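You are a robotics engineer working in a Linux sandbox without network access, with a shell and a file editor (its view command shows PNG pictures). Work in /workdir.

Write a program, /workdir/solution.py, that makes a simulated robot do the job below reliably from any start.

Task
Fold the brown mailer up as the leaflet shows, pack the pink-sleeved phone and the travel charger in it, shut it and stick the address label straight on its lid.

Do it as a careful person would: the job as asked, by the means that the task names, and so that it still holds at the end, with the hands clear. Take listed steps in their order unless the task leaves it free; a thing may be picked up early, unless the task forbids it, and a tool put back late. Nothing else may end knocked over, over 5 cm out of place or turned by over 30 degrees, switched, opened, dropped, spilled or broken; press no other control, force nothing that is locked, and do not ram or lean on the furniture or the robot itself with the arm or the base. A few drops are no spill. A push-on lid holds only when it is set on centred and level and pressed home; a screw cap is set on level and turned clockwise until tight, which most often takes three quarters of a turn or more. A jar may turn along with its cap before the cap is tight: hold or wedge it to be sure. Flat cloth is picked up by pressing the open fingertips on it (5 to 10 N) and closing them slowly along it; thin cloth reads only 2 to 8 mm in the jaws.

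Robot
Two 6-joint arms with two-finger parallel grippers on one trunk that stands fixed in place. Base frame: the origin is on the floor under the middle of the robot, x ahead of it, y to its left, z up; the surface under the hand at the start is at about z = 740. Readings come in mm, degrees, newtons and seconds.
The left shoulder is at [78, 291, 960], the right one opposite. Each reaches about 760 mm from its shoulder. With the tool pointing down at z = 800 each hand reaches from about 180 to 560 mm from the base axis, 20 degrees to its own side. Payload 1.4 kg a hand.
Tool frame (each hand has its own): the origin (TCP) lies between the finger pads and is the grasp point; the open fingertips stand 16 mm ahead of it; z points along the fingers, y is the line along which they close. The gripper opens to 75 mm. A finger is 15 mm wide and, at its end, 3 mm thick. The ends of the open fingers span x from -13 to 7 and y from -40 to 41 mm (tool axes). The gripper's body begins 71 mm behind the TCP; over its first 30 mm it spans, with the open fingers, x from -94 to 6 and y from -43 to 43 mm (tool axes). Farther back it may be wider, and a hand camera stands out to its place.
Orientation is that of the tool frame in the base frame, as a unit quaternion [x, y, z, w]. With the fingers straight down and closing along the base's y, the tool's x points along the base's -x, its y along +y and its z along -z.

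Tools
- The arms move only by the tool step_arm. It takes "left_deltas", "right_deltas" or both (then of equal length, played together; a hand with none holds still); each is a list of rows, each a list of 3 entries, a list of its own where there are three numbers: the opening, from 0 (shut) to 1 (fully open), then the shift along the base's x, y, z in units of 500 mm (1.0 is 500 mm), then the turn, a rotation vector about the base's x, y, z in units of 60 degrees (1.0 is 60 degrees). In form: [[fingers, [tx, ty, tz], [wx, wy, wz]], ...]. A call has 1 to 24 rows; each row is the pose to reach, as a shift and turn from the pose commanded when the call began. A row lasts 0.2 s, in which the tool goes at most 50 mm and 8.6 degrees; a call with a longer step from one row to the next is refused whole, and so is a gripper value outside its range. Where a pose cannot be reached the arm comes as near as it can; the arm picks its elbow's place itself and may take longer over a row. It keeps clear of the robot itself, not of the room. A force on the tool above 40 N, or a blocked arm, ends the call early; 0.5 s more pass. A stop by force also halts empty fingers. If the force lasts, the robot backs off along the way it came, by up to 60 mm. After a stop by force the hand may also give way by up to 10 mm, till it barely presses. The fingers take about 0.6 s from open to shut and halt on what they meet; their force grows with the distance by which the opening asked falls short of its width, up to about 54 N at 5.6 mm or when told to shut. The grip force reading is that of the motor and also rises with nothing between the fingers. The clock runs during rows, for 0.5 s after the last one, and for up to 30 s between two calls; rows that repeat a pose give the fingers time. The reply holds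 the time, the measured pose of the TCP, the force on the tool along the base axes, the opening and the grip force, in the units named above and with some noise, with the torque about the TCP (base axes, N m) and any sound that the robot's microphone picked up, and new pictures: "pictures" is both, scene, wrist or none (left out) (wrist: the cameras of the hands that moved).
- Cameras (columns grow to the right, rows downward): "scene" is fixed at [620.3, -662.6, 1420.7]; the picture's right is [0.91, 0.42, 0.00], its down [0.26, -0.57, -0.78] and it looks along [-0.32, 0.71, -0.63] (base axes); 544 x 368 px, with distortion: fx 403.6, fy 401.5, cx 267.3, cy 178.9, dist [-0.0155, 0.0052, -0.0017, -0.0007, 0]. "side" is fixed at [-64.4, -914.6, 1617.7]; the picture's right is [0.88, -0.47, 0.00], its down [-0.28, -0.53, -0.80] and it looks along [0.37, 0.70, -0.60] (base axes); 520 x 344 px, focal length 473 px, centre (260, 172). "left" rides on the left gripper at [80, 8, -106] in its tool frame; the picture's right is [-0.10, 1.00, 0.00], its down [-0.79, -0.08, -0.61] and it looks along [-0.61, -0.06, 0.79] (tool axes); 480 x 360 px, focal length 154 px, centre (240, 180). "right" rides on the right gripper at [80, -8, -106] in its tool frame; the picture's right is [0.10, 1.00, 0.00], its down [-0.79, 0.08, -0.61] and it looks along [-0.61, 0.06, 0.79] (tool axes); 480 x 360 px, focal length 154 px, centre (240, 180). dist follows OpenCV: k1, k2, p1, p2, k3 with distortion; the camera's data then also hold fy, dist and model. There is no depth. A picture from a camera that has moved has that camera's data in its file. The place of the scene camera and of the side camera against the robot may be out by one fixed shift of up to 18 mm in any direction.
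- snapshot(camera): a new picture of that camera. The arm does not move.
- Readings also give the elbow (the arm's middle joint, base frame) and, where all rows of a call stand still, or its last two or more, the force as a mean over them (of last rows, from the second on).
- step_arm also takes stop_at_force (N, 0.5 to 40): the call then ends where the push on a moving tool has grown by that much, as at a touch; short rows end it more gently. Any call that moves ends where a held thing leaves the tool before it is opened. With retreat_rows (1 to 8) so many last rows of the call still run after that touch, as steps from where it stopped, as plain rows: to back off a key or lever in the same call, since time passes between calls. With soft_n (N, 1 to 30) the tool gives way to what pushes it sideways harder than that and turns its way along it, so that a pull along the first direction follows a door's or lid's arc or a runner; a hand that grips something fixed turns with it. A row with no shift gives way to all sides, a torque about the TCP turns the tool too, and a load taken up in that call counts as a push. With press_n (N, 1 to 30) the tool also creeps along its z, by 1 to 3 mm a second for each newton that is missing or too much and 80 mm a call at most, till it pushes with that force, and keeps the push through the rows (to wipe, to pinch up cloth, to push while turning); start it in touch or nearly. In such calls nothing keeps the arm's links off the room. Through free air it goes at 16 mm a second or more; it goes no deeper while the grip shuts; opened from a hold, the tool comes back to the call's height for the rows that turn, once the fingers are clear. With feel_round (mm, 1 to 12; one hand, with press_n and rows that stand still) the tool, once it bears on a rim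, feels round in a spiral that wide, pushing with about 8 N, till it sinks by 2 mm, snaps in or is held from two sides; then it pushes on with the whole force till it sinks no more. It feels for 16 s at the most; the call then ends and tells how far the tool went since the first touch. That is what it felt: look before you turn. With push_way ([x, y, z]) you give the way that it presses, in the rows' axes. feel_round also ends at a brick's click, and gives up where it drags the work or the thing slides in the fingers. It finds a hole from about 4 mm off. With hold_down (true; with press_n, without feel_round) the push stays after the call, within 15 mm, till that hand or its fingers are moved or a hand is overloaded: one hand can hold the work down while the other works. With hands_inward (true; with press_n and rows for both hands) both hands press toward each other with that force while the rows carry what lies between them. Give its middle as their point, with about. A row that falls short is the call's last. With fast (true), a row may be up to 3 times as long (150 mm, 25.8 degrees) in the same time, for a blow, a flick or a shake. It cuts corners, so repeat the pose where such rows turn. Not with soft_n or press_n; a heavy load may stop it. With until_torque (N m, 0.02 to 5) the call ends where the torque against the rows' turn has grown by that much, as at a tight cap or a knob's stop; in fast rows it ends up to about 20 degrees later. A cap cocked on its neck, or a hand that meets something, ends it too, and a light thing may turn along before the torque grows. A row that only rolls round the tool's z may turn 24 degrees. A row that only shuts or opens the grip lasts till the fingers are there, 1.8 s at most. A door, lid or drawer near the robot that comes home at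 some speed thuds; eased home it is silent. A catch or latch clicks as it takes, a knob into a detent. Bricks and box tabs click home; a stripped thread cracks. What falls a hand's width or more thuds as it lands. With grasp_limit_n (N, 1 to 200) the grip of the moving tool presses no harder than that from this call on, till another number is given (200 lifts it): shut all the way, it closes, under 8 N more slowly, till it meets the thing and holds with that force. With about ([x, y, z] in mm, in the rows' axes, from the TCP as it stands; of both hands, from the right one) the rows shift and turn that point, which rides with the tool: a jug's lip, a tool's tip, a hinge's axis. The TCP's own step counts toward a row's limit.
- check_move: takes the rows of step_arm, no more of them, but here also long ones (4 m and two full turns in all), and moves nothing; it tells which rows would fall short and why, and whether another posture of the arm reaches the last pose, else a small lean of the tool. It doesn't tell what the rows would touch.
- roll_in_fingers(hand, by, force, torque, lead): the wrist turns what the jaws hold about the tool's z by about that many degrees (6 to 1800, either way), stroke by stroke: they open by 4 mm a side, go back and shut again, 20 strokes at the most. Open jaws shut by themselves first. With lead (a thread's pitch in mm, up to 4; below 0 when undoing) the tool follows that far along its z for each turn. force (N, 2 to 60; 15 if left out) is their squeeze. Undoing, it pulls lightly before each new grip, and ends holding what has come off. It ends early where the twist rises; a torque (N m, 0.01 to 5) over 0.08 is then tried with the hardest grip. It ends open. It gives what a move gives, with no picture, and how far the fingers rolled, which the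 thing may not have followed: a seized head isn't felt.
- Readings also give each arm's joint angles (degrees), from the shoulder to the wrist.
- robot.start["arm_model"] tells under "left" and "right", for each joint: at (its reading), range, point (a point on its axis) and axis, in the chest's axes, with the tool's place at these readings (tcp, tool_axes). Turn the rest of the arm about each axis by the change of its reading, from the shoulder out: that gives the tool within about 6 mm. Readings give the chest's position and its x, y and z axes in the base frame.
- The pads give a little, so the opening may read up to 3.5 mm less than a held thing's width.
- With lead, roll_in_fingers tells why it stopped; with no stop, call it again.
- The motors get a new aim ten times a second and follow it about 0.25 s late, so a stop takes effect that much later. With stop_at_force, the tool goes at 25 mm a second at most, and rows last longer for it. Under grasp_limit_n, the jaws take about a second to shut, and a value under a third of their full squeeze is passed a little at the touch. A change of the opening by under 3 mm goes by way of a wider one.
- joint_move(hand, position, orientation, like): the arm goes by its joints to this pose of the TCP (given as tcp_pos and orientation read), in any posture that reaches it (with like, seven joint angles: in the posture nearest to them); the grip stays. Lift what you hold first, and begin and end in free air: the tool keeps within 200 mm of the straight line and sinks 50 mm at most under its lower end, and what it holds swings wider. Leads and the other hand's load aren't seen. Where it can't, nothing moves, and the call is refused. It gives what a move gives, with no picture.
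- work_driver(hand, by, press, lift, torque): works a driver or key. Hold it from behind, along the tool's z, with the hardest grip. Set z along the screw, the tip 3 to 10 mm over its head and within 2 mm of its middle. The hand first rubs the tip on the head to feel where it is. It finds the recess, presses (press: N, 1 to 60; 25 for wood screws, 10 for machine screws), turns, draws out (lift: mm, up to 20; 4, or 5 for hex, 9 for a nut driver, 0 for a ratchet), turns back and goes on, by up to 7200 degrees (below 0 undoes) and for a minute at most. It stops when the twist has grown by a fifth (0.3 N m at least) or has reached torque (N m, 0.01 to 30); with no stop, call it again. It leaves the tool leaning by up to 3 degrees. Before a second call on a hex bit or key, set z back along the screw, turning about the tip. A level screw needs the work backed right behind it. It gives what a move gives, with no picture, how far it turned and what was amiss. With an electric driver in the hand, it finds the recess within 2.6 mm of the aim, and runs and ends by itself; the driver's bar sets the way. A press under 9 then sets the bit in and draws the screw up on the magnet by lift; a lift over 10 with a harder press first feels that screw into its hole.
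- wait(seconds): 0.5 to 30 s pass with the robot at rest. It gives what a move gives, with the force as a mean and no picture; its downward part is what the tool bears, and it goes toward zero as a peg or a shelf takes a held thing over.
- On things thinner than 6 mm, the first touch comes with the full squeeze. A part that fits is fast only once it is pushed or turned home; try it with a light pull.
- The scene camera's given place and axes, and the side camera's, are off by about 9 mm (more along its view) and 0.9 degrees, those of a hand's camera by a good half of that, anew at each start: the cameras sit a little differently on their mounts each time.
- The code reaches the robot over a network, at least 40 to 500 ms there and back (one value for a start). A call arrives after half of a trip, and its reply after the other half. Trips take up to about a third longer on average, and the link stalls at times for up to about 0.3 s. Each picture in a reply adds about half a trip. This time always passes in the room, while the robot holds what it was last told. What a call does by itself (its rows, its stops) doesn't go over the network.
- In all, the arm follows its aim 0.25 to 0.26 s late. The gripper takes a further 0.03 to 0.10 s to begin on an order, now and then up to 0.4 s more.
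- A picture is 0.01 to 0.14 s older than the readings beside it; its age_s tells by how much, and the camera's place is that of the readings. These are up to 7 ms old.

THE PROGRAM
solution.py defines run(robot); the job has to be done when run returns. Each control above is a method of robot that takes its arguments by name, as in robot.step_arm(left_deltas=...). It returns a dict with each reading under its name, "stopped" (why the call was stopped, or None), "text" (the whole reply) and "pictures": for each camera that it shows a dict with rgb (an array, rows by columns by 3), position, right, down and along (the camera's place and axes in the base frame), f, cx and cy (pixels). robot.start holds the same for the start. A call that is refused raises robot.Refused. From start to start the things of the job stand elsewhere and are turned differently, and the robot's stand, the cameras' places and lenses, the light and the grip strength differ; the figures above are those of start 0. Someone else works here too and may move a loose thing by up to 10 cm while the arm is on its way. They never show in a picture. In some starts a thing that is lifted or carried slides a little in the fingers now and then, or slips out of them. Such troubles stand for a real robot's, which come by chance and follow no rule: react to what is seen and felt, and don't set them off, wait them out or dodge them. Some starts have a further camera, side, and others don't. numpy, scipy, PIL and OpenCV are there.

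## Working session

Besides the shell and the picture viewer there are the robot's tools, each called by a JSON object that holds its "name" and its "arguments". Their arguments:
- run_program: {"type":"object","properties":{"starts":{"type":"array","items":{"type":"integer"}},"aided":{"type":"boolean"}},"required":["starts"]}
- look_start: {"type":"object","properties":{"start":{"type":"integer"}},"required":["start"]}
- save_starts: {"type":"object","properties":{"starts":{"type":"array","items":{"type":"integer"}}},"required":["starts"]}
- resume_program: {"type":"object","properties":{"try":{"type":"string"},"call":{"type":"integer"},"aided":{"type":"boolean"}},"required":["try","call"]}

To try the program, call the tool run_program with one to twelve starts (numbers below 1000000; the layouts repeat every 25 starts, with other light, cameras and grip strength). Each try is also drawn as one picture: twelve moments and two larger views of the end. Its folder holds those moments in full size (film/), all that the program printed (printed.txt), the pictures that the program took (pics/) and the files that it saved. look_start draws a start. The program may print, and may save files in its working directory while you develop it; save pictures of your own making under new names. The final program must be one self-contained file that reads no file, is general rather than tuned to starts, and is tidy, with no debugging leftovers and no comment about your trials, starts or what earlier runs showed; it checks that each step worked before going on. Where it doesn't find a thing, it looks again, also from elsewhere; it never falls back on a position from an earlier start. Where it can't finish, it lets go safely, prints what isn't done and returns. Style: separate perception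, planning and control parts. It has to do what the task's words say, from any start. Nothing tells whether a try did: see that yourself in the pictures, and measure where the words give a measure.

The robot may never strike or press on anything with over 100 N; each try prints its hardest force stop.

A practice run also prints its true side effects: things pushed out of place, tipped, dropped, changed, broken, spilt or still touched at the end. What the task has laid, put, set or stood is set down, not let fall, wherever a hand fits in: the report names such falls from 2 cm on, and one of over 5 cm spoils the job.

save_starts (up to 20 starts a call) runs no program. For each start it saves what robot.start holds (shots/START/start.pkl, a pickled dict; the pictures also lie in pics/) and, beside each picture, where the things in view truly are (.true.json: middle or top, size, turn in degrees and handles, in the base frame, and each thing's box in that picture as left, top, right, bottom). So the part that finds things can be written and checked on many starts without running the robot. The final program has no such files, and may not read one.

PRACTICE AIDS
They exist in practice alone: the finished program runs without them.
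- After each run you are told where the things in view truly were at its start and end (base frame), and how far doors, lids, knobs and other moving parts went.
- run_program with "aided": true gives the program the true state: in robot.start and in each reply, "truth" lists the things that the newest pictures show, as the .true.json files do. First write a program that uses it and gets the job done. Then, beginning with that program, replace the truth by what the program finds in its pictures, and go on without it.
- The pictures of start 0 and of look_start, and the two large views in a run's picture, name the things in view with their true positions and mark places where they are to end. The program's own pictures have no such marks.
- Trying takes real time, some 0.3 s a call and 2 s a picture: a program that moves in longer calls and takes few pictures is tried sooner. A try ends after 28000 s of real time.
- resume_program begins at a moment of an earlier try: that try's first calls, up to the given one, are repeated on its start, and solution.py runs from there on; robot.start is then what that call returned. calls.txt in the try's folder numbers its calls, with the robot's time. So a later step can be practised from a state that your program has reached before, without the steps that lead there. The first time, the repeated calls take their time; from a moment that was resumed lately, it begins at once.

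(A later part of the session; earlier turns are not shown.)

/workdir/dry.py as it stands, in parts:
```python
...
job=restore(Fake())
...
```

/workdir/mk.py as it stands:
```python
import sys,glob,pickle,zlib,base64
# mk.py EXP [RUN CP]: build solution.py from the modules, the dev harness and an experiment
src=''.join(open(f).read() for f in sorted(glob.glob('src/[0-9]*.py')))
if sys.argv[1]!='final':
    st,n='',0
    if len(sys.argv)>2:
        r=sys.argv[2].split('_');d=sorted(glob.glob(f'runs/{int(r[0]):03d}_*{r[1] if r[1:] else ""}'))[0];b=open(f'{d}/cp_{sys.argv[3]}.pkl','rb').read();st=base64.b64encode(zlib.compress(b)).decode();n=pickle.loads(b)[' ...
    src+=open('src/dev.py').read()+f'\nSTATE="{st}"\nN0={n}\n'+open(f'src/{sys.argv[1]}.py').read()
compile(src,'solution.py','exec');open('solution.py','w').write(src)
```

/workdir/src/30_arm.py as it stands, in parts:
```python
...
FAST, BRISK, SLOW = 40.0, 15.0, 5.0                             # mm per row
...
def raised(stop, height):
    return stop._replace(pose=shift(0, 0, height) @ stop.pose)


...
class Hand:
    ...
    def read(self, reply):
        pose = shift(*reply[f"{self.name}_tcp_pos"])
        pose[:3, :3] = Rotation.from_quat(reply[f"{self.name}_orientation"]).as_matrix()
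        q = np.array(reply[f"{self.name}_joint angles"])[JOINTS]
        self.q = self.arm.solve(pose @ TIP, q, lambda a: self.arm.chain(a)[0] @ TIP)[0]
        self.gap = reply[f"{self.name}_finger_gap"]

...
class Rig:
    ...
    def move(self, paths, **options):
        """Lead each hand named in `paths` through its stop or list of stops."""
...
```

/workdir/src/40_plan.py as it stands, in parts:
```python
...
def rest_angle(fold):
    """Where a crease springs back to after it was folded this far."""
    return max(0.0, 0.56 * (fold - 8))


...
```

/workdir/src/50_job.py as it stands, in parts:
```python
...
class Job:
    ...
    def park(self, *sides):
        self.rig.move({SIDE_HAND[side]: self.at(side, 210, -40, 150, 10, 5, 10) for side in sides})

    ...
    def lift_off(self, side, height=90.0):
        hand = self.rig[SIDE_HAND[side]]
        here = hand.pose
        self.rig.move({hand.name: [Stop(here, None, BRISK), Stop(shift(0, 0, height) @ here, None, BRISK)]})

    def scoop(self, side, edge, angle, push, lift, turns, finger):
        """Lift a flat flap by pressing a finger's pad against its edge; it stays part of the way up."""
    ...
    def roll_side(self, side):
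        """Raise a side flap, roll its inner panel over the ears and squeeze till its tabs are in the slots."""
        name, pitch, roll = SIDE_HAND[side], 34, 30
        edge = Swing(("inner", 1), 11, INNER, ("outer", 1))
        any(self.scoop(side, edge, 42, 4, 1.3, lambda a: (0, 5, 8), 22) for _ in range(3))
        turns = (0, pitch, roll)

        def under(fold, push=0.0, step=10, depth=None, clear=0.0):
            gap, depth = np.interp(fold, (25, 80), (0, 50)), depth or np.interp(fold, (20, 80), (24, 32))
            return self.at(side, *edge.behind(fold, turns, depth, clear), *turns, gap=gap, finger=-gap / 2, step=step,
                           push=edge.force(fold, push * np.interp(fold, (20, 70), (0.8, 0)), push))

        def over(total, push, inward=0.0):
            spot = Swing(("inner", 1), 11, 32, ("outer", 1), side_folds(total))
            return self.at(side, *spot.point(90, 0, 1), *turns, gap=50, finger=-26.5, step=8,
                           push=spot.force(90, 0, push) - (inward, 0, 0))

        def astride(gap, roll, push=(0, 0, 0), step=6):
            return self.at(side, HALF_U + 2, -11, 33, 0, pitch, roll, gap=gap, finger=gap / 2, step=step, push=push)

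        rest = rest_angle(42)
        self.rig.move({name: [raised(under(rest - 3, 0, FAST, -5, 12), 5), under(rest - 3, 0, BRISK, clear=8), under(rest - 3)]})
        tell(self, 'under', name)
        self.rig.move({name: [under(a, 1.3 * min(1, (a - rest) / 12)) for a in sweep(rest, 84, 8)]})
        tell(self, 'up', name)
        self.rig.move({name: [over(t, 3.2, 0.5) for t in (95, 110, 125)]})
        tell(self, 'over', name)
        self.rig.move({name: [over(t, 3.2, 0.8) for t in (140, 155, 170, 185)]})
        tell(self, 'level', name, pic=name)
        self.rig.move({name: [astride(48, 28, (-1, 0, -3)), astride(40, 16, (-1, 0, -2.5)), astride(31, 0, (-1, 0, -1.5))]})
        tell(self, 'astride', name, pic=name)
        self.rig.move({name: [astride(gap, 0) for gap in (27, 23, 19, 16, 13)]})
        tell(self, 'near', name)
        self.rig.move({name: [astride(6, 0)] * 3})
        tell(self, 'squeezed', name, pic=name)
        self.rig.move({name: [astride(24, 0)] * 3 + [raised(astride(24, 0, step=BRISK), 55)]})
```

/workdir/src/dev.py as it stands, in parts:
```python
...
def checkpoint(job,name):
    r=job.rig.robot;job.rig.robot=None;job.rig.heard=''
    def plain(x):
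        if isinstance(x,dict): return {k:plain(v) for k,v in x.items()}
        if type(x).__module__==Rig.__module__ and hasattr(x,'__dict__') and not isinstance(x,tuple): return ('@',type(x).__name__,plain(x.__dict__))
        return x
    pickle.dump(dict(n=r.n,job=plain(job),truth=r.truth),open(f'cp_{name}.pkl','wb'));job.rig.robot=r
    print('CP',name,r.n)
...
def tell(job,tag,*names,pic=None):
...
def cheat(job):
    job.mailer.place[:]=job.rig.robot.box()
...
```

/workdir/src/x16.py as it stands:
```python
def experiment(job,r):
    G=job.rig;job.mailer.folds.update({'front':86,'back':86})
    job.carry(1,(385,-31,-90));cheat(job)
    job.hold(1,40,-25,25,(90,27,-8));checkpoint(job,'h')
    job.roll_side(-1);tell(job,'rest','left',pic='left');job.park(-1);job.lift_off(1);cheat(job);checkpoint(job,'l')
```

{"name": "resume_program", "arguments": {"try": "048_start2", "call": 186, "aided": true}}

```text
start 2: the program ran to its end; ended at 496 s after 28 calls; force stops 0; side effects: none; picture: runs/050_start2/film.png
truly, at the start (base frame, mm): brown mailer middle [395.0, -31.0, 741.0], turned -90.0 degrees; pink-sleeved phone middle [289.0, 353.0, 748.0], turned 93.0 degrees; brown mailer inside top [399.0, -31.0, 743.0], turned -90.0 degrees; travel charger middle [466.0, 368.0, 749.0], turned -29.0 degrees; address label middle [326.0, -352.0, 815.0], turned -87.0 degrees; brown mailer front wall middle [310.0, -31.0, 741.0], turned to 0.0 degrees (shut 90.0, open 0.0); brown mailer right front ear middle [311.0, -151.0, 741.0], turned to -0.0 degrees (shut 90.0, open 0.0); brown mailer right outer wall middle [396.0, -159.0, 741.0], turned to -0.0 degrees (shut 90.0, open 0.0); brown mailer right wall top middle [396.0, -191.0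, 741.0], turned to 0.0 degrees (shut 90.0, open 0.0); brown mailer left front ear middle [311.0, 88.0, 741.0], turned to -0.0 degrees (shut 90.0, open 0.0); brown mailer right inner wall middle [396.0, -223.0, 741.0], turned to 0.0 degrees (shut 90.0, open 0.0); brown mailer back wall middle [481.0, -31.0, 741.0], turned to -0.0 degrees (shut 90.0, open 0.0); brown mailer left inner wall middle [395.0, 161.0, 741.0], turned to 0.0 degrees (shut 90.0, open 0.0); brown mailer right back ear middle [480.0, -151.0, 741.0], turned to 0.0 degrees (shut 90.0, open 0.0); brown mailer left wall top middle [395.0, 129.0, 741.0], turned to 0.0 degrees (shut 90.0, open 0.0); brown mailer left outer wall middle [395.0, 96.0, 741.0], turned to -0.0 degrees (shut 90.0, open 0.0)
truly, at the end (base frame, mm): brown mailer middle [380.0, -32.0, 741.0], turned -90.0 degrees; pink-sleeved phone middle [289.0, 353.0, 748.0], turned 93.0 degrees; brown mailer inside top [384.0, -32.0, 743.0], turned -90.0 degrees; travel charger middle [466.0, 368.0, 749.0], turned -29.0 degrees; address label middle [326.0, -352.0, 815.0], turned -87.0 degrees; brown mailer right front ear middle [346.0, -128.0, 772.0], turned to 87.9 degrees (shut 90.0, open 0.0); brown mailer front wall middle [320.0, -32.0, 770.0], turned to 83.3 degrees (shut 90.0, open 0.0); brown mailer right back ear middle [416.0, -126.0, 772.0], turned to 91.2 degrees (shut 90.0, open 0.0); brown mailer lid middle [451.0, -32.0, 854.0], turned to 0.9 degrees (shut 90.0, open 0.0); brown mailer right lid wing middle [452.0, -140.0, 854.0], turned to 0.6 degrees (shut 90.0, open 0.0); brown mailer left inner wall middle [379.0, 94.0, 822.0], turned to 6.5 degrees (shut 90.0, open 0.0); brown mailer back wall middle [440.0, -32.0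, 770.0], turned to 82.1 degrees (shut 90.0, open 0.0); brown mailer right outer wall middle [381.0, -160.0, 742.0], turned to 0.1 degrees (shut 90.0, open 0.0); brown mailer left wall top middle [379.0, 101.0, 791.0], turned to 44.8 degrees (shut 90.0, open 0.0); brown mailer tuck flap middle [460.0, -31.0, 933.0], turned to 0.9 degrees (shut 90.0, open 0.0); brown mailer left lid wing middle [450.0, 77.0, 854.0], turned to -0.4 degrees (shut 90.0, open 0.0)
truly, parts that move: brown mailer front wall turns from 90 (shut) to 0 (open) degrees: 0 at the start, 0 to 89.6 on the way, 83.3 at the end; brown mailer right front ear turns from 90 (shut) to 0 (open) degrees: -0 at the start, -0 to 87.9 on the way, 87.9 at the end; brown mailer right outer wall turns from 90 (shut) to 0 (open) degrees: -0 at the start, -0 to 0.1 on the way, 0.1 at the end; brown mailer right wall top turns from 90 (shut) to 0 (open) degrees: 0 at the start, 0 to 1.1 on the way, 1 at the end; brown mailer left front ear turns from 90 (shut) to 0 (open) degrees: -0 at the start, -0 to 145.3 on the way, 90.4 at the end; brown mailer right inner wall turns from 90 (shut) to 0 (open) degrees: 0 at the start, 0 to 0 on the way, -0 at the end; brown mailer back wall turns from 90 (shut) to 0 (open) degrees: -0 at the start, -0 to 85.6 on the way, 82.1 at the end; brown mailer left inner wall turns from 90 (shut) to 0 (open) degrees: 0 at the start, 0 to 13.9 on the way, 6.5 at the end
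pinch r[46.1 -61.1 45.4] e[1.1 -1.4 -2.1] F[0.2 -0.2 1.6] g2 | 361,-36,742 -88 t0 fw=89 rfe=88 lfe=88 bw=85 rbe=91
CP h 192
edge l[-196.3 -12.2 3.4] e[1. -0.9 0.8] F[4. 0.5 -3.7] g45 | 379,-32,741 -89 t0 fw=84 bw=83 lbe=90
lifted l[-160.6 -11.9 84.5] e[7. -0.7 0.6] F[2.6 0.3 -1.4] g45 | 380,-32,741 -89 t0 liw=11 lwt=12 low=33
under l[-212.8 -3.9 9.4] e[-6.9 -3.3 -4.3] F[2.2 1. -1.3] g0 | liw=1 lwt=1 low=12
up l[-130.5 12.3 86.2] e[4.7 -0.7 1.8] F[-0.2 -0.5 1.6] g50 | liw=7 lwt=11 low=79
over l[-90.5 -3. 88.1] e[10.4 0.6 6.3] F[0.6 -0.5 -1. ] g50 | 380,-32,741 -90 t0 lfe=90 liw=14 lwt=25 low=90
level l[-72.4 -3.6 70.9] e[9.9 0. 22.6] F[ 7.4 6.9 -15.1] g49 | fw=84 rfe=88 lfe=145 bw=82 liw=12 rbe=91 lwt=49 low=94 lbe=133
astride l[-78.2 19. 61.1] e[6.5 30. 28.1] F[2.3 -1.1 -7.5] g31 | fw=83 rfe=88 lfe=128 bw=82 liw=12 rbe=91 lwt=79 low=93 lbe=119
near l[-85.5 19.1 62.3] e[8.2 30.1 29.3] F[1.8 0.2 -8.1] g13 | lfe=113 lbe=108
squeezed l[-86.2 19.2 62.7] e[11. 30.2 29.7] F[1.3 -0.1 -7.7] g6 | fw=83 rfe=88 lfe=109 bw=82 liw=8 rbe=91 lwt=80 low=92 lbe=104
rest l[-89.7 -7. 90.6] e[-1.5 4. 2.6] F[1. 0.4 -1.6] g24 | fw=83 rfe=88 lfe=90 bw=82 liw=9 rbe=91 lwt=57 low=76 lbe=90
CP l 214
calls 214 real 61
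```

```bash
cd /workdir && python3 - <<'E'
s=open('src/50_job.py').read()
s=s.replace("np.interp(fold, (25, 80), (0, 50))","np.interp(fold, (25, 80), (0, 60))").replace("gap=50, finger=-26.5","gap=60, finger=-31.5")
s=s.replace("[over(t, 3.2, 0.5) for","[over(t, 1.8, 0.2) for").replace("[over(t, 3.2, 0.8) for t in (140, 155, 170, 185)]","[over(t, 2, 0.4) for t in (140, 155, 170, 185)]")
s=s.replace("[astride(48, 28, (-1, 0, -3)), astride(40, 16, (-1, 0, -2.5)), astride(31, 0, (-1, 0, -1.5))]","[astride(48, 28, (-0.5, 0, -2.5)), astride(40, 16, (-0.5, 0, -2)), astride(31, 0, (-0.5, 0, -1))]")
s=s.replace("np.interp(fold, (20, 80), (24, 32))","np.interp(fold, (20, 80), (20, 32))").replace("rest = rest_angle(42)","rest = rest_angle(40)").replace("scoop(side, edge, 42,","scoop(side, edge, 48,")
open('src/50_job.py','w').write(s)
E
cat > src/x17.py <<'E'
def experiment(job,r):
    job.roll_side(-1);tell(job,'rest','left',pic='left');job.park(-1);job.lift_off(1);cheat(job);checkpoint(job,'l')
E
python3 mk.py x17 50 h && python3 dry.py
```

```text
resume 050_start2 192
dry ok
```

{"name": "resume_program", "arguments": {"try": "050_start2", "call": 192, "aided": true}}

```text
start 2: the program ran to its end; ended at 496 s after 22 calls; force stops 0; side effects: none; picture: runs/051_start2/film.png
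truly, at the start (base frame, mm): brown mailer middle [395.0, -31.0, 741.0], turned -90.0 degrees; pink-sleeved phone middle [289.0, 353.0, 748.0], turned 93.0 degrees; brown mailer inside top [399.0, -31.0, 743.0], turned -90.0 degrees; travel charger middle [466.0, 368.0, 749.0], turned -29.0 degrees; address label middle [326.0, -352.0, 815.0], turned -87.0 degrees; brown mailer front wall middle [310.0, -31.0, 741.0], turned to 0.0 degrees (shut 90.0, open 0.0); brown mailer right front ear middle [311.0, -151.0, 741.0], turned to -0.0 degrees (shut 90.0, open 0.0); brown mailer right outer wall middle [396.0, -159.0, 741.0], turned to -0.0 degrees (shut 90.0, open 0.0); brown mailer right wall top middle [396.0, -191.0, 741.0], turned to 0.0 degrees (shut 90.0, open 0.0); brown mailer left front ear middle [311.0, 88.0, 741.0], turned to -0.0 degrees (shut 90.0, open 0.0); brown mailer right inner wall middle [396.0, -223.0, 741.0], turned to 0.0 degrees (shut 90.0, open 0.0); brown mailer back wall middle [481.0, -31.0, 741.0], turned to -0.0 degrees (shut 90.0, open 0.0); brown mailer left inner wall middle [395.0, 161.0, 741.0], turned to 0.0 degrees (shut 90.0, open 0.0); brown mailer right back ear middle [480.0, -151.0, 741.0], turned to 0.0 degrees (shut 90.0, open 0.0); brown mailer left wall top middle [395.0, 129.0, 741.0], turned to 0.0 degrees (shut 90.0, open 0.0); brown mailer left outer wall middle [395.0, 96.0, 741.0], turned to -0.0 degrees (shut 90.0, open 0.0)
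truly, at the end (base frame, mm): brown mailer middle [380.0, -32.0, 741.0], turned -89.0 degrees; pink-sleeved phone middle [289.0, 353.0, 748.0], turned 93.0 degrees; brown mailer inside top [384.0, -32.0, 743.0], turned -89.0 degrees; travel charger middle [466.0, 368.0, 749.0], turned -29.0 degrees; address label middle [326.0, -352.0, 815.0], turned -87.0 degrees; brown mailer right front ear middle [346.0, -128.0, 772.0], turned to 87.9 degrees (shut 90.0, open 0.0); brown mailer front wall middle [320.0, -32.0, 770.0], turned to 84.0 degrees (shut 90.0, open 0.0); brown mailer lid middle [446.0, -31.0, 854.0], turned to 0.9 degrees (shut 90.0, open 0.0); brown mailer right back ear middle [415.0, -126.0, 771.0], turned to 91.2 degrees (shut 90.0, open 0.0); brown mailer right lid wing middle [447.0, -140.0, 855.0], turned to 0.6 degrees (shut 90.0, open 0.0); brown mailer back wall middle [439.0, -31.0, 771.0], turned to 84.3 degrees (shut 90.0, open 0.0); brown mailer right outer wall middle [381.0, -159.0, 742.0], turned to 0.1 degrees (shut 90.0, open 0.0); brown mailer tuck flap middle [453.0, -31.0, 934.0], turned to 0.9 degrees (shut 90.0, open 0.0); brown mailer left wall top middle [378.0, 102.0, 791.0], turned to 49.7 degrees (shut 90.0, open 0.0); brown mailer left inner wall middle [379.0, 74.0, 803.0], turned to 59.2 degrees (shut 90.0, open 0.0); brown mailer right wall top middle [381.0, -192.0, 742.0], turned to 1.0 degrees (shut 90.0, open 0.0)
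truly, parts that move: brown mailer front wall turns from 90 (shut) to 0 (open) degrees: 0 at the start, 0 to 89.6 on the way, 84 at the end; brown mailer right front ear turns from 90 (shut) to 0 (open) degrees: -0 at the start, -0 to 87.9 on the way, 87.9 at the end; brown mailer right outer wall turns from 90 (shut) to 0 (open) degrees: -0 at the start, -0 to 0.1 on the way, 0.1 at the end; brown mailer right wall top turns from 90 (shut) to 0 (open) degrees: 0 at the start, 0 to 1.1 on the way, 1 at the end; brown mailer left front ear turns from 90 (shut) to 0 (open) degrees: -0 at the start, -0 to 93.3 on the way, 88.6 at the end; brown mailer right inner wall turns from 90 (shut) to 0 (open) degrees: 0 at the start, 0 to 0 on the way, -0 at the end; brown mailer back wall turns from 90 (shut) to 0 (open) degrees: -0 at the start, -0 to 85.6 on the way, 84.3 at the end; brown mailer left inner wall turns from 90 (shut) to 0 (open) degrees: 0 at the start, 0 to 111.3 on the way, 59.2 at the end
edge l[-196.5 -12.4 3.1] e[0.8 -1.2 0.5] F[4. 0.4 -3.6] g45 | 379,-32,741 -89 t0 fw=84 rfe=88 lfe=88 bw=83 rbe=91 lbe=90
lifted l[-150.8 -11.6 92.8] e[8. -0.4 -0.2] F[1.9 0. -1.1] g45 | 380,-32,741 -89 t0 liw=10 lwt=11 low=40
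under l[-210.5 -3.6 13.2] e[-2. -0.9 -1. ] F[0.3 -0. 0.8] g0 | liw=1 lwt=1 low=16
up l[-134.4 13. 83.3] e[5.2 -1.5 1. ] F[-1.2 -1.3 3.3] g60 | liw=6 lwt=7 low=81
over l[-101.4 -1.5 83.4] e[3.9 0.7 3.6] F[1.4 0.3 -1.7] g60 | lfe=93 liw=13 lwt=22 low=91 lbe=92
level l[-81.7 -0.6 49.3] e[4.9 1.6 3.1] F[-1.4 -0.8 -1.5] g60 | fw=84 rfe=88 lfe=90 bw=83 liw=13 rbe=91 lwt=78 low=90 lbe=91
astride l[-84.8 -4.9 36.5] e[-0.1 6.1 3.5] F[0.7 -0.8 -1.8] g30 | fw=84 rfe=88 lfe=90 bw=84 liw=45 rbe=91 lwt=89 low=90 lbe=90
near l[-92.8 -4.9 37. ] e[0.9 6.1 4. ] F[-0.3 -1.6 1. ] g14 | liw=87 lwt=79
squeezed l[-95.1 -5.2 37.2] e[2.1 5.8 4.2] F[-0.5 -1.4 0.5] g8 | fw=84 rfe=88 lfe=90 bw=84 liw=111 rbe=91 lwt=69 low=90 lbe=90
rest l[-89.1 -8.3 89.6] e[-0.9 2.7 1.6] F[0.3 -0.3 0.3] g24 | fw=84 rfe=88 lfe=89 bw=84 liw=59 rbe=91 lwt=50 low=52 lbe=89
CP l 214
calls 214 real 56
```

```bash
cd /workdir && python3 - <<'E'
s=open('src/50_job.py').read()
i=s.index("        self.rig.move({name: [astride(gap, 0) for gap")
s=s[:i]+'''        self.rig.move({name: [raised(astride(gap, 0, (0, 0, -2), 3), -drop) for gap, drop in ((27, 2), (23, 4), (19, 6), (16, 8), (13, 10))]})
        tell(self, 'near', name)
        checkpoint(self, 'near')
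        for gap, drop, f in ((9, 12, 6), (9, 16, 12), (6, 18, 20)):
            self.rig.move({name: [raised(astride(gap, 0, (0, 0, -f)), -drop)] * 2})
            tell(self, 'squeezed', name, pic=name)
        self.rig.move({name: [raised(astride(6, 0), -10)] + [raised(astride(24, 0), -10)] * 3 + [raised(astride(24, 0, step=BRISK), 55)]})
'''
open('src/50_job.py','w').write(s)
E
python3 mk.py x17 50 h && python3 dry.py
```

```text
resume 050_start2 192
dry ok
```

{"name": "resume_program", "arguments": {"try": "050_start2", "call": 192, "aided": true}}

```text
start 2: the program ran to its end; ended at 494 s after 21 calls; force stops 0; side effects: post box is still touched; post box left side is still touched; post box left inner is still touched; picture: runs/052_start2/film.png
truly, at the start (base frame, mm): brown mailer middle [395.0, -31.0, 741.0], turned -90.0 degrees; pink-sleeved phone middle [289.0, 353.0, 748.0], turned 93.0 degrees; brown mailer inside top [399.0, -31.0, 743.0], turned -90.0 degrees; travel charger middle [466.0, 368.0, 749.0], turned -29.0 degrees; address label middle [326.0, -352.0, 815.0], turned -87.0 degrees; brown mailer front wall middle [310.0, -31.0, 741.0], turned to 0.0 degrees (shut 90.0, open 0.0); brown mailer right front ear middle [311.0, -151.0, 741.0], turned to -0.0 degrees (shut 90.0, open 0.0); brown mailer right outer wall middle [396.0, -159.0, 741.0], turned to -0.0 degrees (shut 90.0, open 0.0); brown mailer right wall top middle [396.0, -191.0, 741.0], turned to 0.0 degrees (shut 90.0, open 0.0); brown mailer left front ear middle [311.0, 88.0, 741.0], turned to -0.0 degrees (shut 90.0, open 0.0); brown mailer right inner wall middle [396.0, -223.0, 741.0], turned to 0.0 degrees (shut 90.0, open 0.0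); brown mailer back wall middle [481.0, -31.0, 741.0], turned to -0.0 degrees (shut 90.0, open 0.0); brown mailer left inner wall middle [395.0, 161.0, 741.0], turned to 0.0 degrees (shut 90.0, open 0.0); brown mailer right back ear middle [480.0, -151.0, 741.0], turned to 0.0 degrees (shut 90.0, open 0.0); brown mailer left wall top middle [395.0, 129.0, 741.0], turned to 0.0 degrees (shut 90.0, open 0.0); brown mailer left outer wall middle [395.0, 96.0, 741.0], turned to -0.0 degrees (shut 90.0, open 0.0)
truly, at the end (base frame, mm): brown mailer middle [380.0, -32.0, 741.0], turned -90.0 degrees; pink-sleeved phone middle [289.0, 353.0, 748.0], turned 93.0 degrees; travel charger middle [466.0, 368.0, 749.0], turned -29.0 degrees; address label middle [326.0, -352.0, 815.0], turned -87.0 degrees; brown mailer left wall top middle [379.0, 62.0, 801.0], turned to 69.9 degrees (shut 90.0, open 0.0); brown mailer left inner wall middle [379.0, 56.0, 773.0], turned to 103.4 degrees (shut 90.0, open 0.0); brown mailer left outer wall middle [379.0, 66.0, 771.0], turned to 90.6 degrees (shut 90.0, open 0.0); brown mailer left front ear middle [345.0, 62.0, 772.0], turned to 92.1 degrees (shut 90.0, open 0.0); brown mailer right front ear middle [346.0, -128.0, 772.0], turned to 87.9 degrees (shut 90.0, open 0.0); brown mailer left back ear middle [414.0, 62.0, 771.0], turned to 92.1 degrees (shut 90.0, open 0.0); brown mailer front wall middle [320.0, -33.0, 770.0], turned to 84.1 degrees (shut 90.0, open 0.0); brown mailer right back ear middle [415.0, -126.0, 771.0], turned to 91.2 degrees (shut 90.0, open 0.0); brown mailer right outer wall middle [381.0, -160.0, 742.0], turned to 0.1 degrees (shut 90.0, open 0.0); brown mailer back wall middle [439.0, -32.0, 771.0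], turned to 84.5 degrees (shut 90.0, open 0.0); brown mailer left lid wing middle [446.0, 77.0, 855.0], turned to -0.4 degrees (shut 90.0, open 0.0); brown mailer lid middle [446.0, -32.0, 854.0], turned to 0.9 degrees (shut 90.0, open 0.0)
truly, parts that move: brown mailer front wall turns from 90 (shut) to 0 (open) degrees: 0 at the start, 0 to 84.3 on the way, 84.1 at the end; brown mailer right front ear turns from 90 (shut) to 0 (open) degrees: -0 at the start, -0 to 87.9 on the way, 87.9 at the end; brown mailer right outer wall turns from 90 (shut) to 0 (open) degrees: -0 at the start, -0 to 0.1 on the way, 0.1 at the end; brown mailer right wall top turns from 90 (shut) to 0 (open) degrees: 0 at the start, 0 to 0 on the way, 0 at the end; brown mailer left front ear turns from 90 (shut) to 0 (open) degrees: -0 at the start, -0 to 93.6 on the way, 92.1 at the end; brown mailer right inner wall turns from 90 (shut) to 0 (open) degrees: 0 at the start, 0 to 0 on the way, -0 at the end; brown mailer back wall turns from 90 (shut) to 0 (open) degrees: -0 at the start, -0 to 84.5 on the way, 84.5 at the end; brown mailer left inner wall turns from 90 (shut) to 0 (open) degrees: 0 at the start, 0 to 103.4 on the way, 103.4 at the end
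edge l[-196.6 -12. 3.1] e[0.8 -0.7 0.6] F[4. 0.4 -3.5] g45 | 379,-32,741 -89 t0 fw=84 rfe=88 lfe=88 bw=83 rbe=91 lbe=90
lifted l[-150.7 -11.3 94.1] e[8.1 -0. 1.1] F[2.2 0.2 -1.8] g45 | 380,-32,741 -89 t0 liw=10 lwt=11 low=41
under l[-210.9 -3.7 13.6] e[-2.4 -1.1 -0.6] F[1.3 1.1 -1.1] g0 | liw=0 lwt=0 low=16
up l[-134.4 13.4 83.9] e[5.1 -1.1 1.6] F[-1.1 -1.3 3. ] g60 | liw=6 lwt=7 low=81
over l[-100.9 -1.9 82.6] e[4.3 0.3 2.8] F[0.8 -0. -0.4] g60 | lfe=94 liw=13 lwt=23 low=91 lbe=93
level l[-82. -1.2 47.7] e[4.6 1. 1.5] F[-1.2 -0.5 -1.4] g60 | fw=84 rfe=88 lfe=90 bw=83 liw=13 rbe=91 lwt=80 low=90 lbe=91
astride l[-84.5 -6.7 35.5] e[0.2 4.3 2.5] F[0.9 -0.1 -2.3] g30 | fw=84 rfe=88 lfe=90 bw=84 liw=50 rbe=91 lwt=90 low=90 lbe=92
near l[-92.8 -5.9 33.3] e[0.9 5.1 10.3] F[1. 1.9 -7. ] g15 | lfe=93 liw=85 lwt=80 lbe=93
CP near 208
squeezed l[-92.6 -5.5 33.9] e[3.1 5.5 12.9] F[ 0.7 2.1 -10.7] g13 | 380,-32,741 -90 t0 fw=84 rfe=88 lfe=93 bw=84 liw=98 rbe=91 lwt=73 low=91 lbe=93
squeezed l[-91.8 -5.1 34.5] e[3.9 5.9 17.5] F[ 1.3 3.7 -19.7] g13 | fw=84 rfe=88 lfe=92 bw=84 liw=99 rbe=91 lwt=72 low=91 lbe=93
  #213 step_arm left hand out of reach, approached as far as the arm can: row 3 (row 3: the arm would meet the robot's body; short by 3.0 mm and 1.0 degrees)
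Traceback (most recent call last):
  File "solution.py", line 1035, in run
    try: experiment(restore(spy) if STATE else Job(spy),spy)
         ~~~~~~~~~~^^^^^^^^^^^^^^^^^^^^^^^^^^^^^^^^^^^^^^^^^
  File "solution.py", line 1043, in experiment
    job.roll_side(-1);tell(job,'rest','left',pic='left');job.park(-1);job.lift_off(1);cheat(job);checkpoint(job,'l')
    ~~~~~~~~~~~~~^^^^
  File "solution.py", line 980, in roll_side
    self.rig.move({name: [raised(astride(gap, 0, (0, 0, -f)), -drop)] * 2})
    ~~~~~~~~~~~~~^^^^^^^^^^^^^^^^^^^^^^^^^^^^^^^^^^^^^^^^^^^^^^^^^^^^^^^^^^
  File "solution.py", line 625, in move
    raise Trouble(reply["stopped"] or "a hand fell short of its goal")
<run_path>.Trouble: a hand fell short of its goal

calls 213 real 60
```

```bash
cd /workdir && python3 - <<'E'
s=open('src/50_job.py').read()
i=s.index("        self.rig.move({name: [raised(astride(gap, 0, (0, 0, -2), 3)")
s=s[:i]+'''        self.rig.move({name: [raised(astride(gap, 0), 2) for gap in (27, 23, 19, 16, 13)]})
        tell(self, 'near', name)
        checkpoint(self, 'near')
        self.rig.move({name: [raised(astride(7, 0), 2)] * 3})
        tell(self, 'squeezed', name)
        for drop, f in ((2, 8), (6, 16), (8, 26)):
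            self.rig.move({name: [raised(astride(7, 0, (0, 0, -f), 10), -drop)]})
            tell(self, 'pressed', name)
        self.rig.move({name: [astride(7, 0, step=20)] + [astride(24, 0)] * 3 + [raised(astride(24, 0, step=BRISK), 55)]})
'''
open('src/50_job.py','w').write(s)
E
sed -i 's/(385,-31,-90)/(415,-31,-90)/' src/x16.py; python3 mk.py x16 48 ears && python3 dry.py
```

```text
resume 048_start2 186
dry ok
```

{"name": "resume_program", "arguments": {"try": "048_start2", "call": 186, "aided": true}}

```text
start 2: the program ran to its end; ended at 504 s after 32 calls; force stops 0; side effects: none; picture: runs/053_start2/film.png
truly, at the start (base frame, mm): brown mailer middle [395.0, -31.0, 741.0], turned -90.0 degrees; pink-sleeved phone middle [289.0, 353.0, 748.0], turned 93.0 degrees; brown mailer inside top [399.0, -31.0, 743.0], turned -90.0 degrees; travel charger middle [466.0, 368.0, 749.0], turned -29.0 degrees; address label middle [326.0, -352.0, 815.0], turned -87.0 degrees; brown mailer front wall middle [310.0, -31.0, 741.0], turned to 0.0 degrees (shut 90.0, open 0.0); brown mailer right front ear middle [311.0, -151.0, 741.0], turned to -0.0 degrees (shut 90.0, open 0.0); brown mailer right outer wall middle [396.0, -159.0, 741.0], turned to -0.0 degrees (shut 90.0, open 0.0); brown mailer right wall top middle [396.0, -191.0, 741.0], turned to 0.0 degrees (shut 90.0, open 0.0); brown mailer left front ear middle [311.0, 88.0, 741.0], turned to -0.0 degrees (shut 90.0, open 0.0); brown mailer right inner wall middle [396.0, -223.0, 741.0], turned to 0.0 degrees (shut 90.0, open 0.0); brown mailer back wall middle [481.0, -31.0, 741.0], turned to -0.0 degrees (shut 90.0, open 0.0); brown mailer left inner wall middle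 [395.0, 161.0, 741.0], turned to 0.0 degrees (shut 90.0, open 0.0); brown mailer right back ear middle [480.0, -151.0, 741.0], turned to 0.0 degrees (shut 90.0, open 0.0); brown mailer left wall top middle [395.0, 129.0, 741.0], turned to 0.0 degrees (shut 90.0, open 0.0); brown mailer left outer wall middle [395.0, 96.0, 741.0], turned to -0.0 degrees (shut 90.0, open 0.0)
truly, at the end (base frame, mm): brown mailer middle [410.0, -31.0, 741.0], turned -89.0 degrees; pink-sleeved phone middle [289.0, 353.0, 748.0], turned 93.0 degrees; brown mailer inside top [414.0, -31.0, 743.0], turned -89.0 degrees; travel charger middle [466.0, 368.0, 749.0], turned -29.0 degrees; address label middle [326.0, -352.0, 815.0], turned -87.0 degrees; brown mailer right front ear middle [377.0, -127.0, 772.0], turned to 87.9 degrees (shut 90.0, open 0.0); brown mailer front wall middle [351.0, -32.0, 770.0], turned to 84.0 degrees (shut 90.0, open 0.0); brown mailer lid middle [477.0, -31.0, 854.0], turned to 0.9 degrees (shut 90.0, open 0.0); brown mailer right back ear middle [445.0, -125.0, 771.0], turned to 91.2 degrees (shut 90.0, open 0.0); brown mailer right lid wing middle [477.0, -139.0, 855.0], turned to 0.6 degrees (shut 90.0, open 0.0); brown mailer back wall middle [469.0, -31.0, 771.0], turned to 84.6 degrees (shut 90.0, open 0.0); brown mailer right outer wall middle [411.0, -159.0, 742.0], turned to 0.1 degrees (shut 90.0, open 0.0); brown mailer left wall top middle [409.0, 102.0, 791.0], turned to 50.6 degrees (shut 90.0, open 0.0); brown mailer tuck flap middle [482.0, -31.0, 934.0], turned to 0.9 degrees (shut 90.0, open 0.0); brown mailer left inner wall middle [409.0, 74.0, 800.0], turned to 64.9 degrees (shut 90.0, open 0.0); brown mailer left lid wing middle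 [476.0, 78.0, 855.0], turned to -0.4 degrees (shut 90.0, open 0.0)
truly, parts that move: brown mailer front wall turns from 90 (shut) to 0 (open) degrees: 0 at the start, 0 to 89.6 on the way, 84 at the end; brown mailer right front ear turns from 90 (shut) to 0 (open) degrees: -0 at the start, -0 to 87.9 on the way, 87.9 at the end; brown mailer right outer wall turns from 90 (shut) to 0 (open) degrees: -0 at the start, -0 to 0.1 on the way, 0.1 at the end; brown mailer right wall top turns from 90 (shut) to 0 (open) degrees: 0 at the start, 0 to 1.1 on the way, 1 at the end; brown mailer left front ear turns from 90 (shut) to 0 (open) degrees: -0 at the start, -0 to 91 on the way, 88.7 at the end; brown mailer right inner wall turns from 90 (shut) to 0 (open) degrees: 0 at the start, 0 to 0 on the way, -0 at the end; brown mailer back wall turns from 90 (shut) to 0 (open) degrees: -0 at the start, -0 to 85.6 on the way, 84.6 at the end; brown mailer left inner wall turns from 90 (shut) to 0 (open) degrees: 0 at the start, 0 to 111.2 on the way, 64.9 at the end
pinch r[46. -61.9 45.4] e[1. -2.2 -2.1] F[0.3 -0. 1.5] g2 | 360,-36,742 -88 t0 fw=90 rfe=88 lfe=88 bw=85 rbe=91
CP h 192
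edge l[-195.4 -12.4 3.5] e[1.9 -1.2 0.9] F[3.9 0.4 -3.1] g44 | 410,-31,741 -89 t0 fw=84 lbe=90
lifted l[-149.5 -11.9 92.9] e[9.3 -0.6 -0.2] F[1.9 -0. -0.4] g44 | liw=11 lwt=12 low=40
under l[-209.9 -2.3 12.7] e[-1.4 0.3 -1.5] F[-0.2 -0.3 1.7] g0 | liw=1 lwt=1 low=15
up l[-135.5 13.3 83.6] e[4. -1.2 1.3] F[0. -0.4 1.7] g60 | liw=6 lwt=7 low=80
over l[-102. -1.1 82.2] e[3.3 1.1 2.4] F[1.2 0.1 -1.6] g60 | lfe=91 liw=13 lwt=22 low=90
level l[-83.1 -1.7 47.7] e[3.4 0.5 1.4] F[-1.1 -0.8 -1.2] g60 | fw=84 rfe=88 lfe=90 bw=84 liw=11 rbe=91 lwt=81 low=90 lbe=90
astride l[-82.9 -9.1 34.8] e[1.8 1.9 1.8] F[0.5 0.3 -2.2] g34 | fw=84 rfe=88 lfe=90 bw=85 liw=50 rbe=91 lwt=92 low=90 lbe=90
near l[-91.8 -8.4 35.6] e[1.9 2.6 0.6] F[-0.6 -1.3 1.4] g14 | liw=88 lwt=78
CP near 210
squeezed l[-95.8 -8. 36.4] e[0.9 3. 1.4] F[-0.2 -0.8 0.9] g9 | liw=111 lwt=69
pressed l[-94.6 -7. 37. ] e[2.1 4. 6. ] F[0.1 0.3 -9.1] g9 | 
pressed l[-93.8 -7.1 37.7] e[2.9 3.9 10.7] F[ 0.7 2.1 -19.9] g9 | 
pressed l[-95.3 -8.7 33.5] e[1.4 2.3 8.5] F[ 0.6 1.9 -29.8] g9 | 
rest l[-87.9 -8.5 89. ] e[0.3 2.5 1. ] F[0.3 0.1 -0.4] g24 | fw=84 rfe=88 lfe=89 bw=85 liw=65 rbe=91 lwt=51 low=52 lbe=89
CP l 218
calls 218 real 69
```

```bash
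cd /workdir && ls && wc -l src/*.py
```

```text
cal.pkl
clear.py
col.py
dims.py
dry.py
dv.py
geo.py
guard.py
hull.py
lay.py
mk.py
mont.py
pics
poses.pkl
rect.py
runs
shots
show_true.py
solution.py
sr.py
src
start0
summ.py
t1.py
t2.py
t3.py
t4.py
t5.py
t6.py
t7.py
v
   90 src/00_head.py
   90 src/10_model.py
  213 src/20_see.py
  282 src/30_arm.py
   67 src/40_plan.py
  242 src/50_job.py
   68 src/ctl0.py
   56 src/dev.py
   13 src/e1.py
   17 src/e2.py
   16 src/e3.py
   17 src/e4.py
   25 src/e5.py
   21 src/e6.py
   16 src/x1.py
   21 src/x10.py
   15 src/x11.py
   24 src/x12.py
   15 src/x13.py
   16 src/x14.py
    8 src/x15.py
    5 src/x16.py
    2 src/x17.py
   15 src/x2.py
   12 src/x3.py
   17 src/x4.py
   19 src/x5.py
    9 src/x6.py
   20 src/x7.py
   21 src/x8.py
   19 src/x9.py
 1471 total
```

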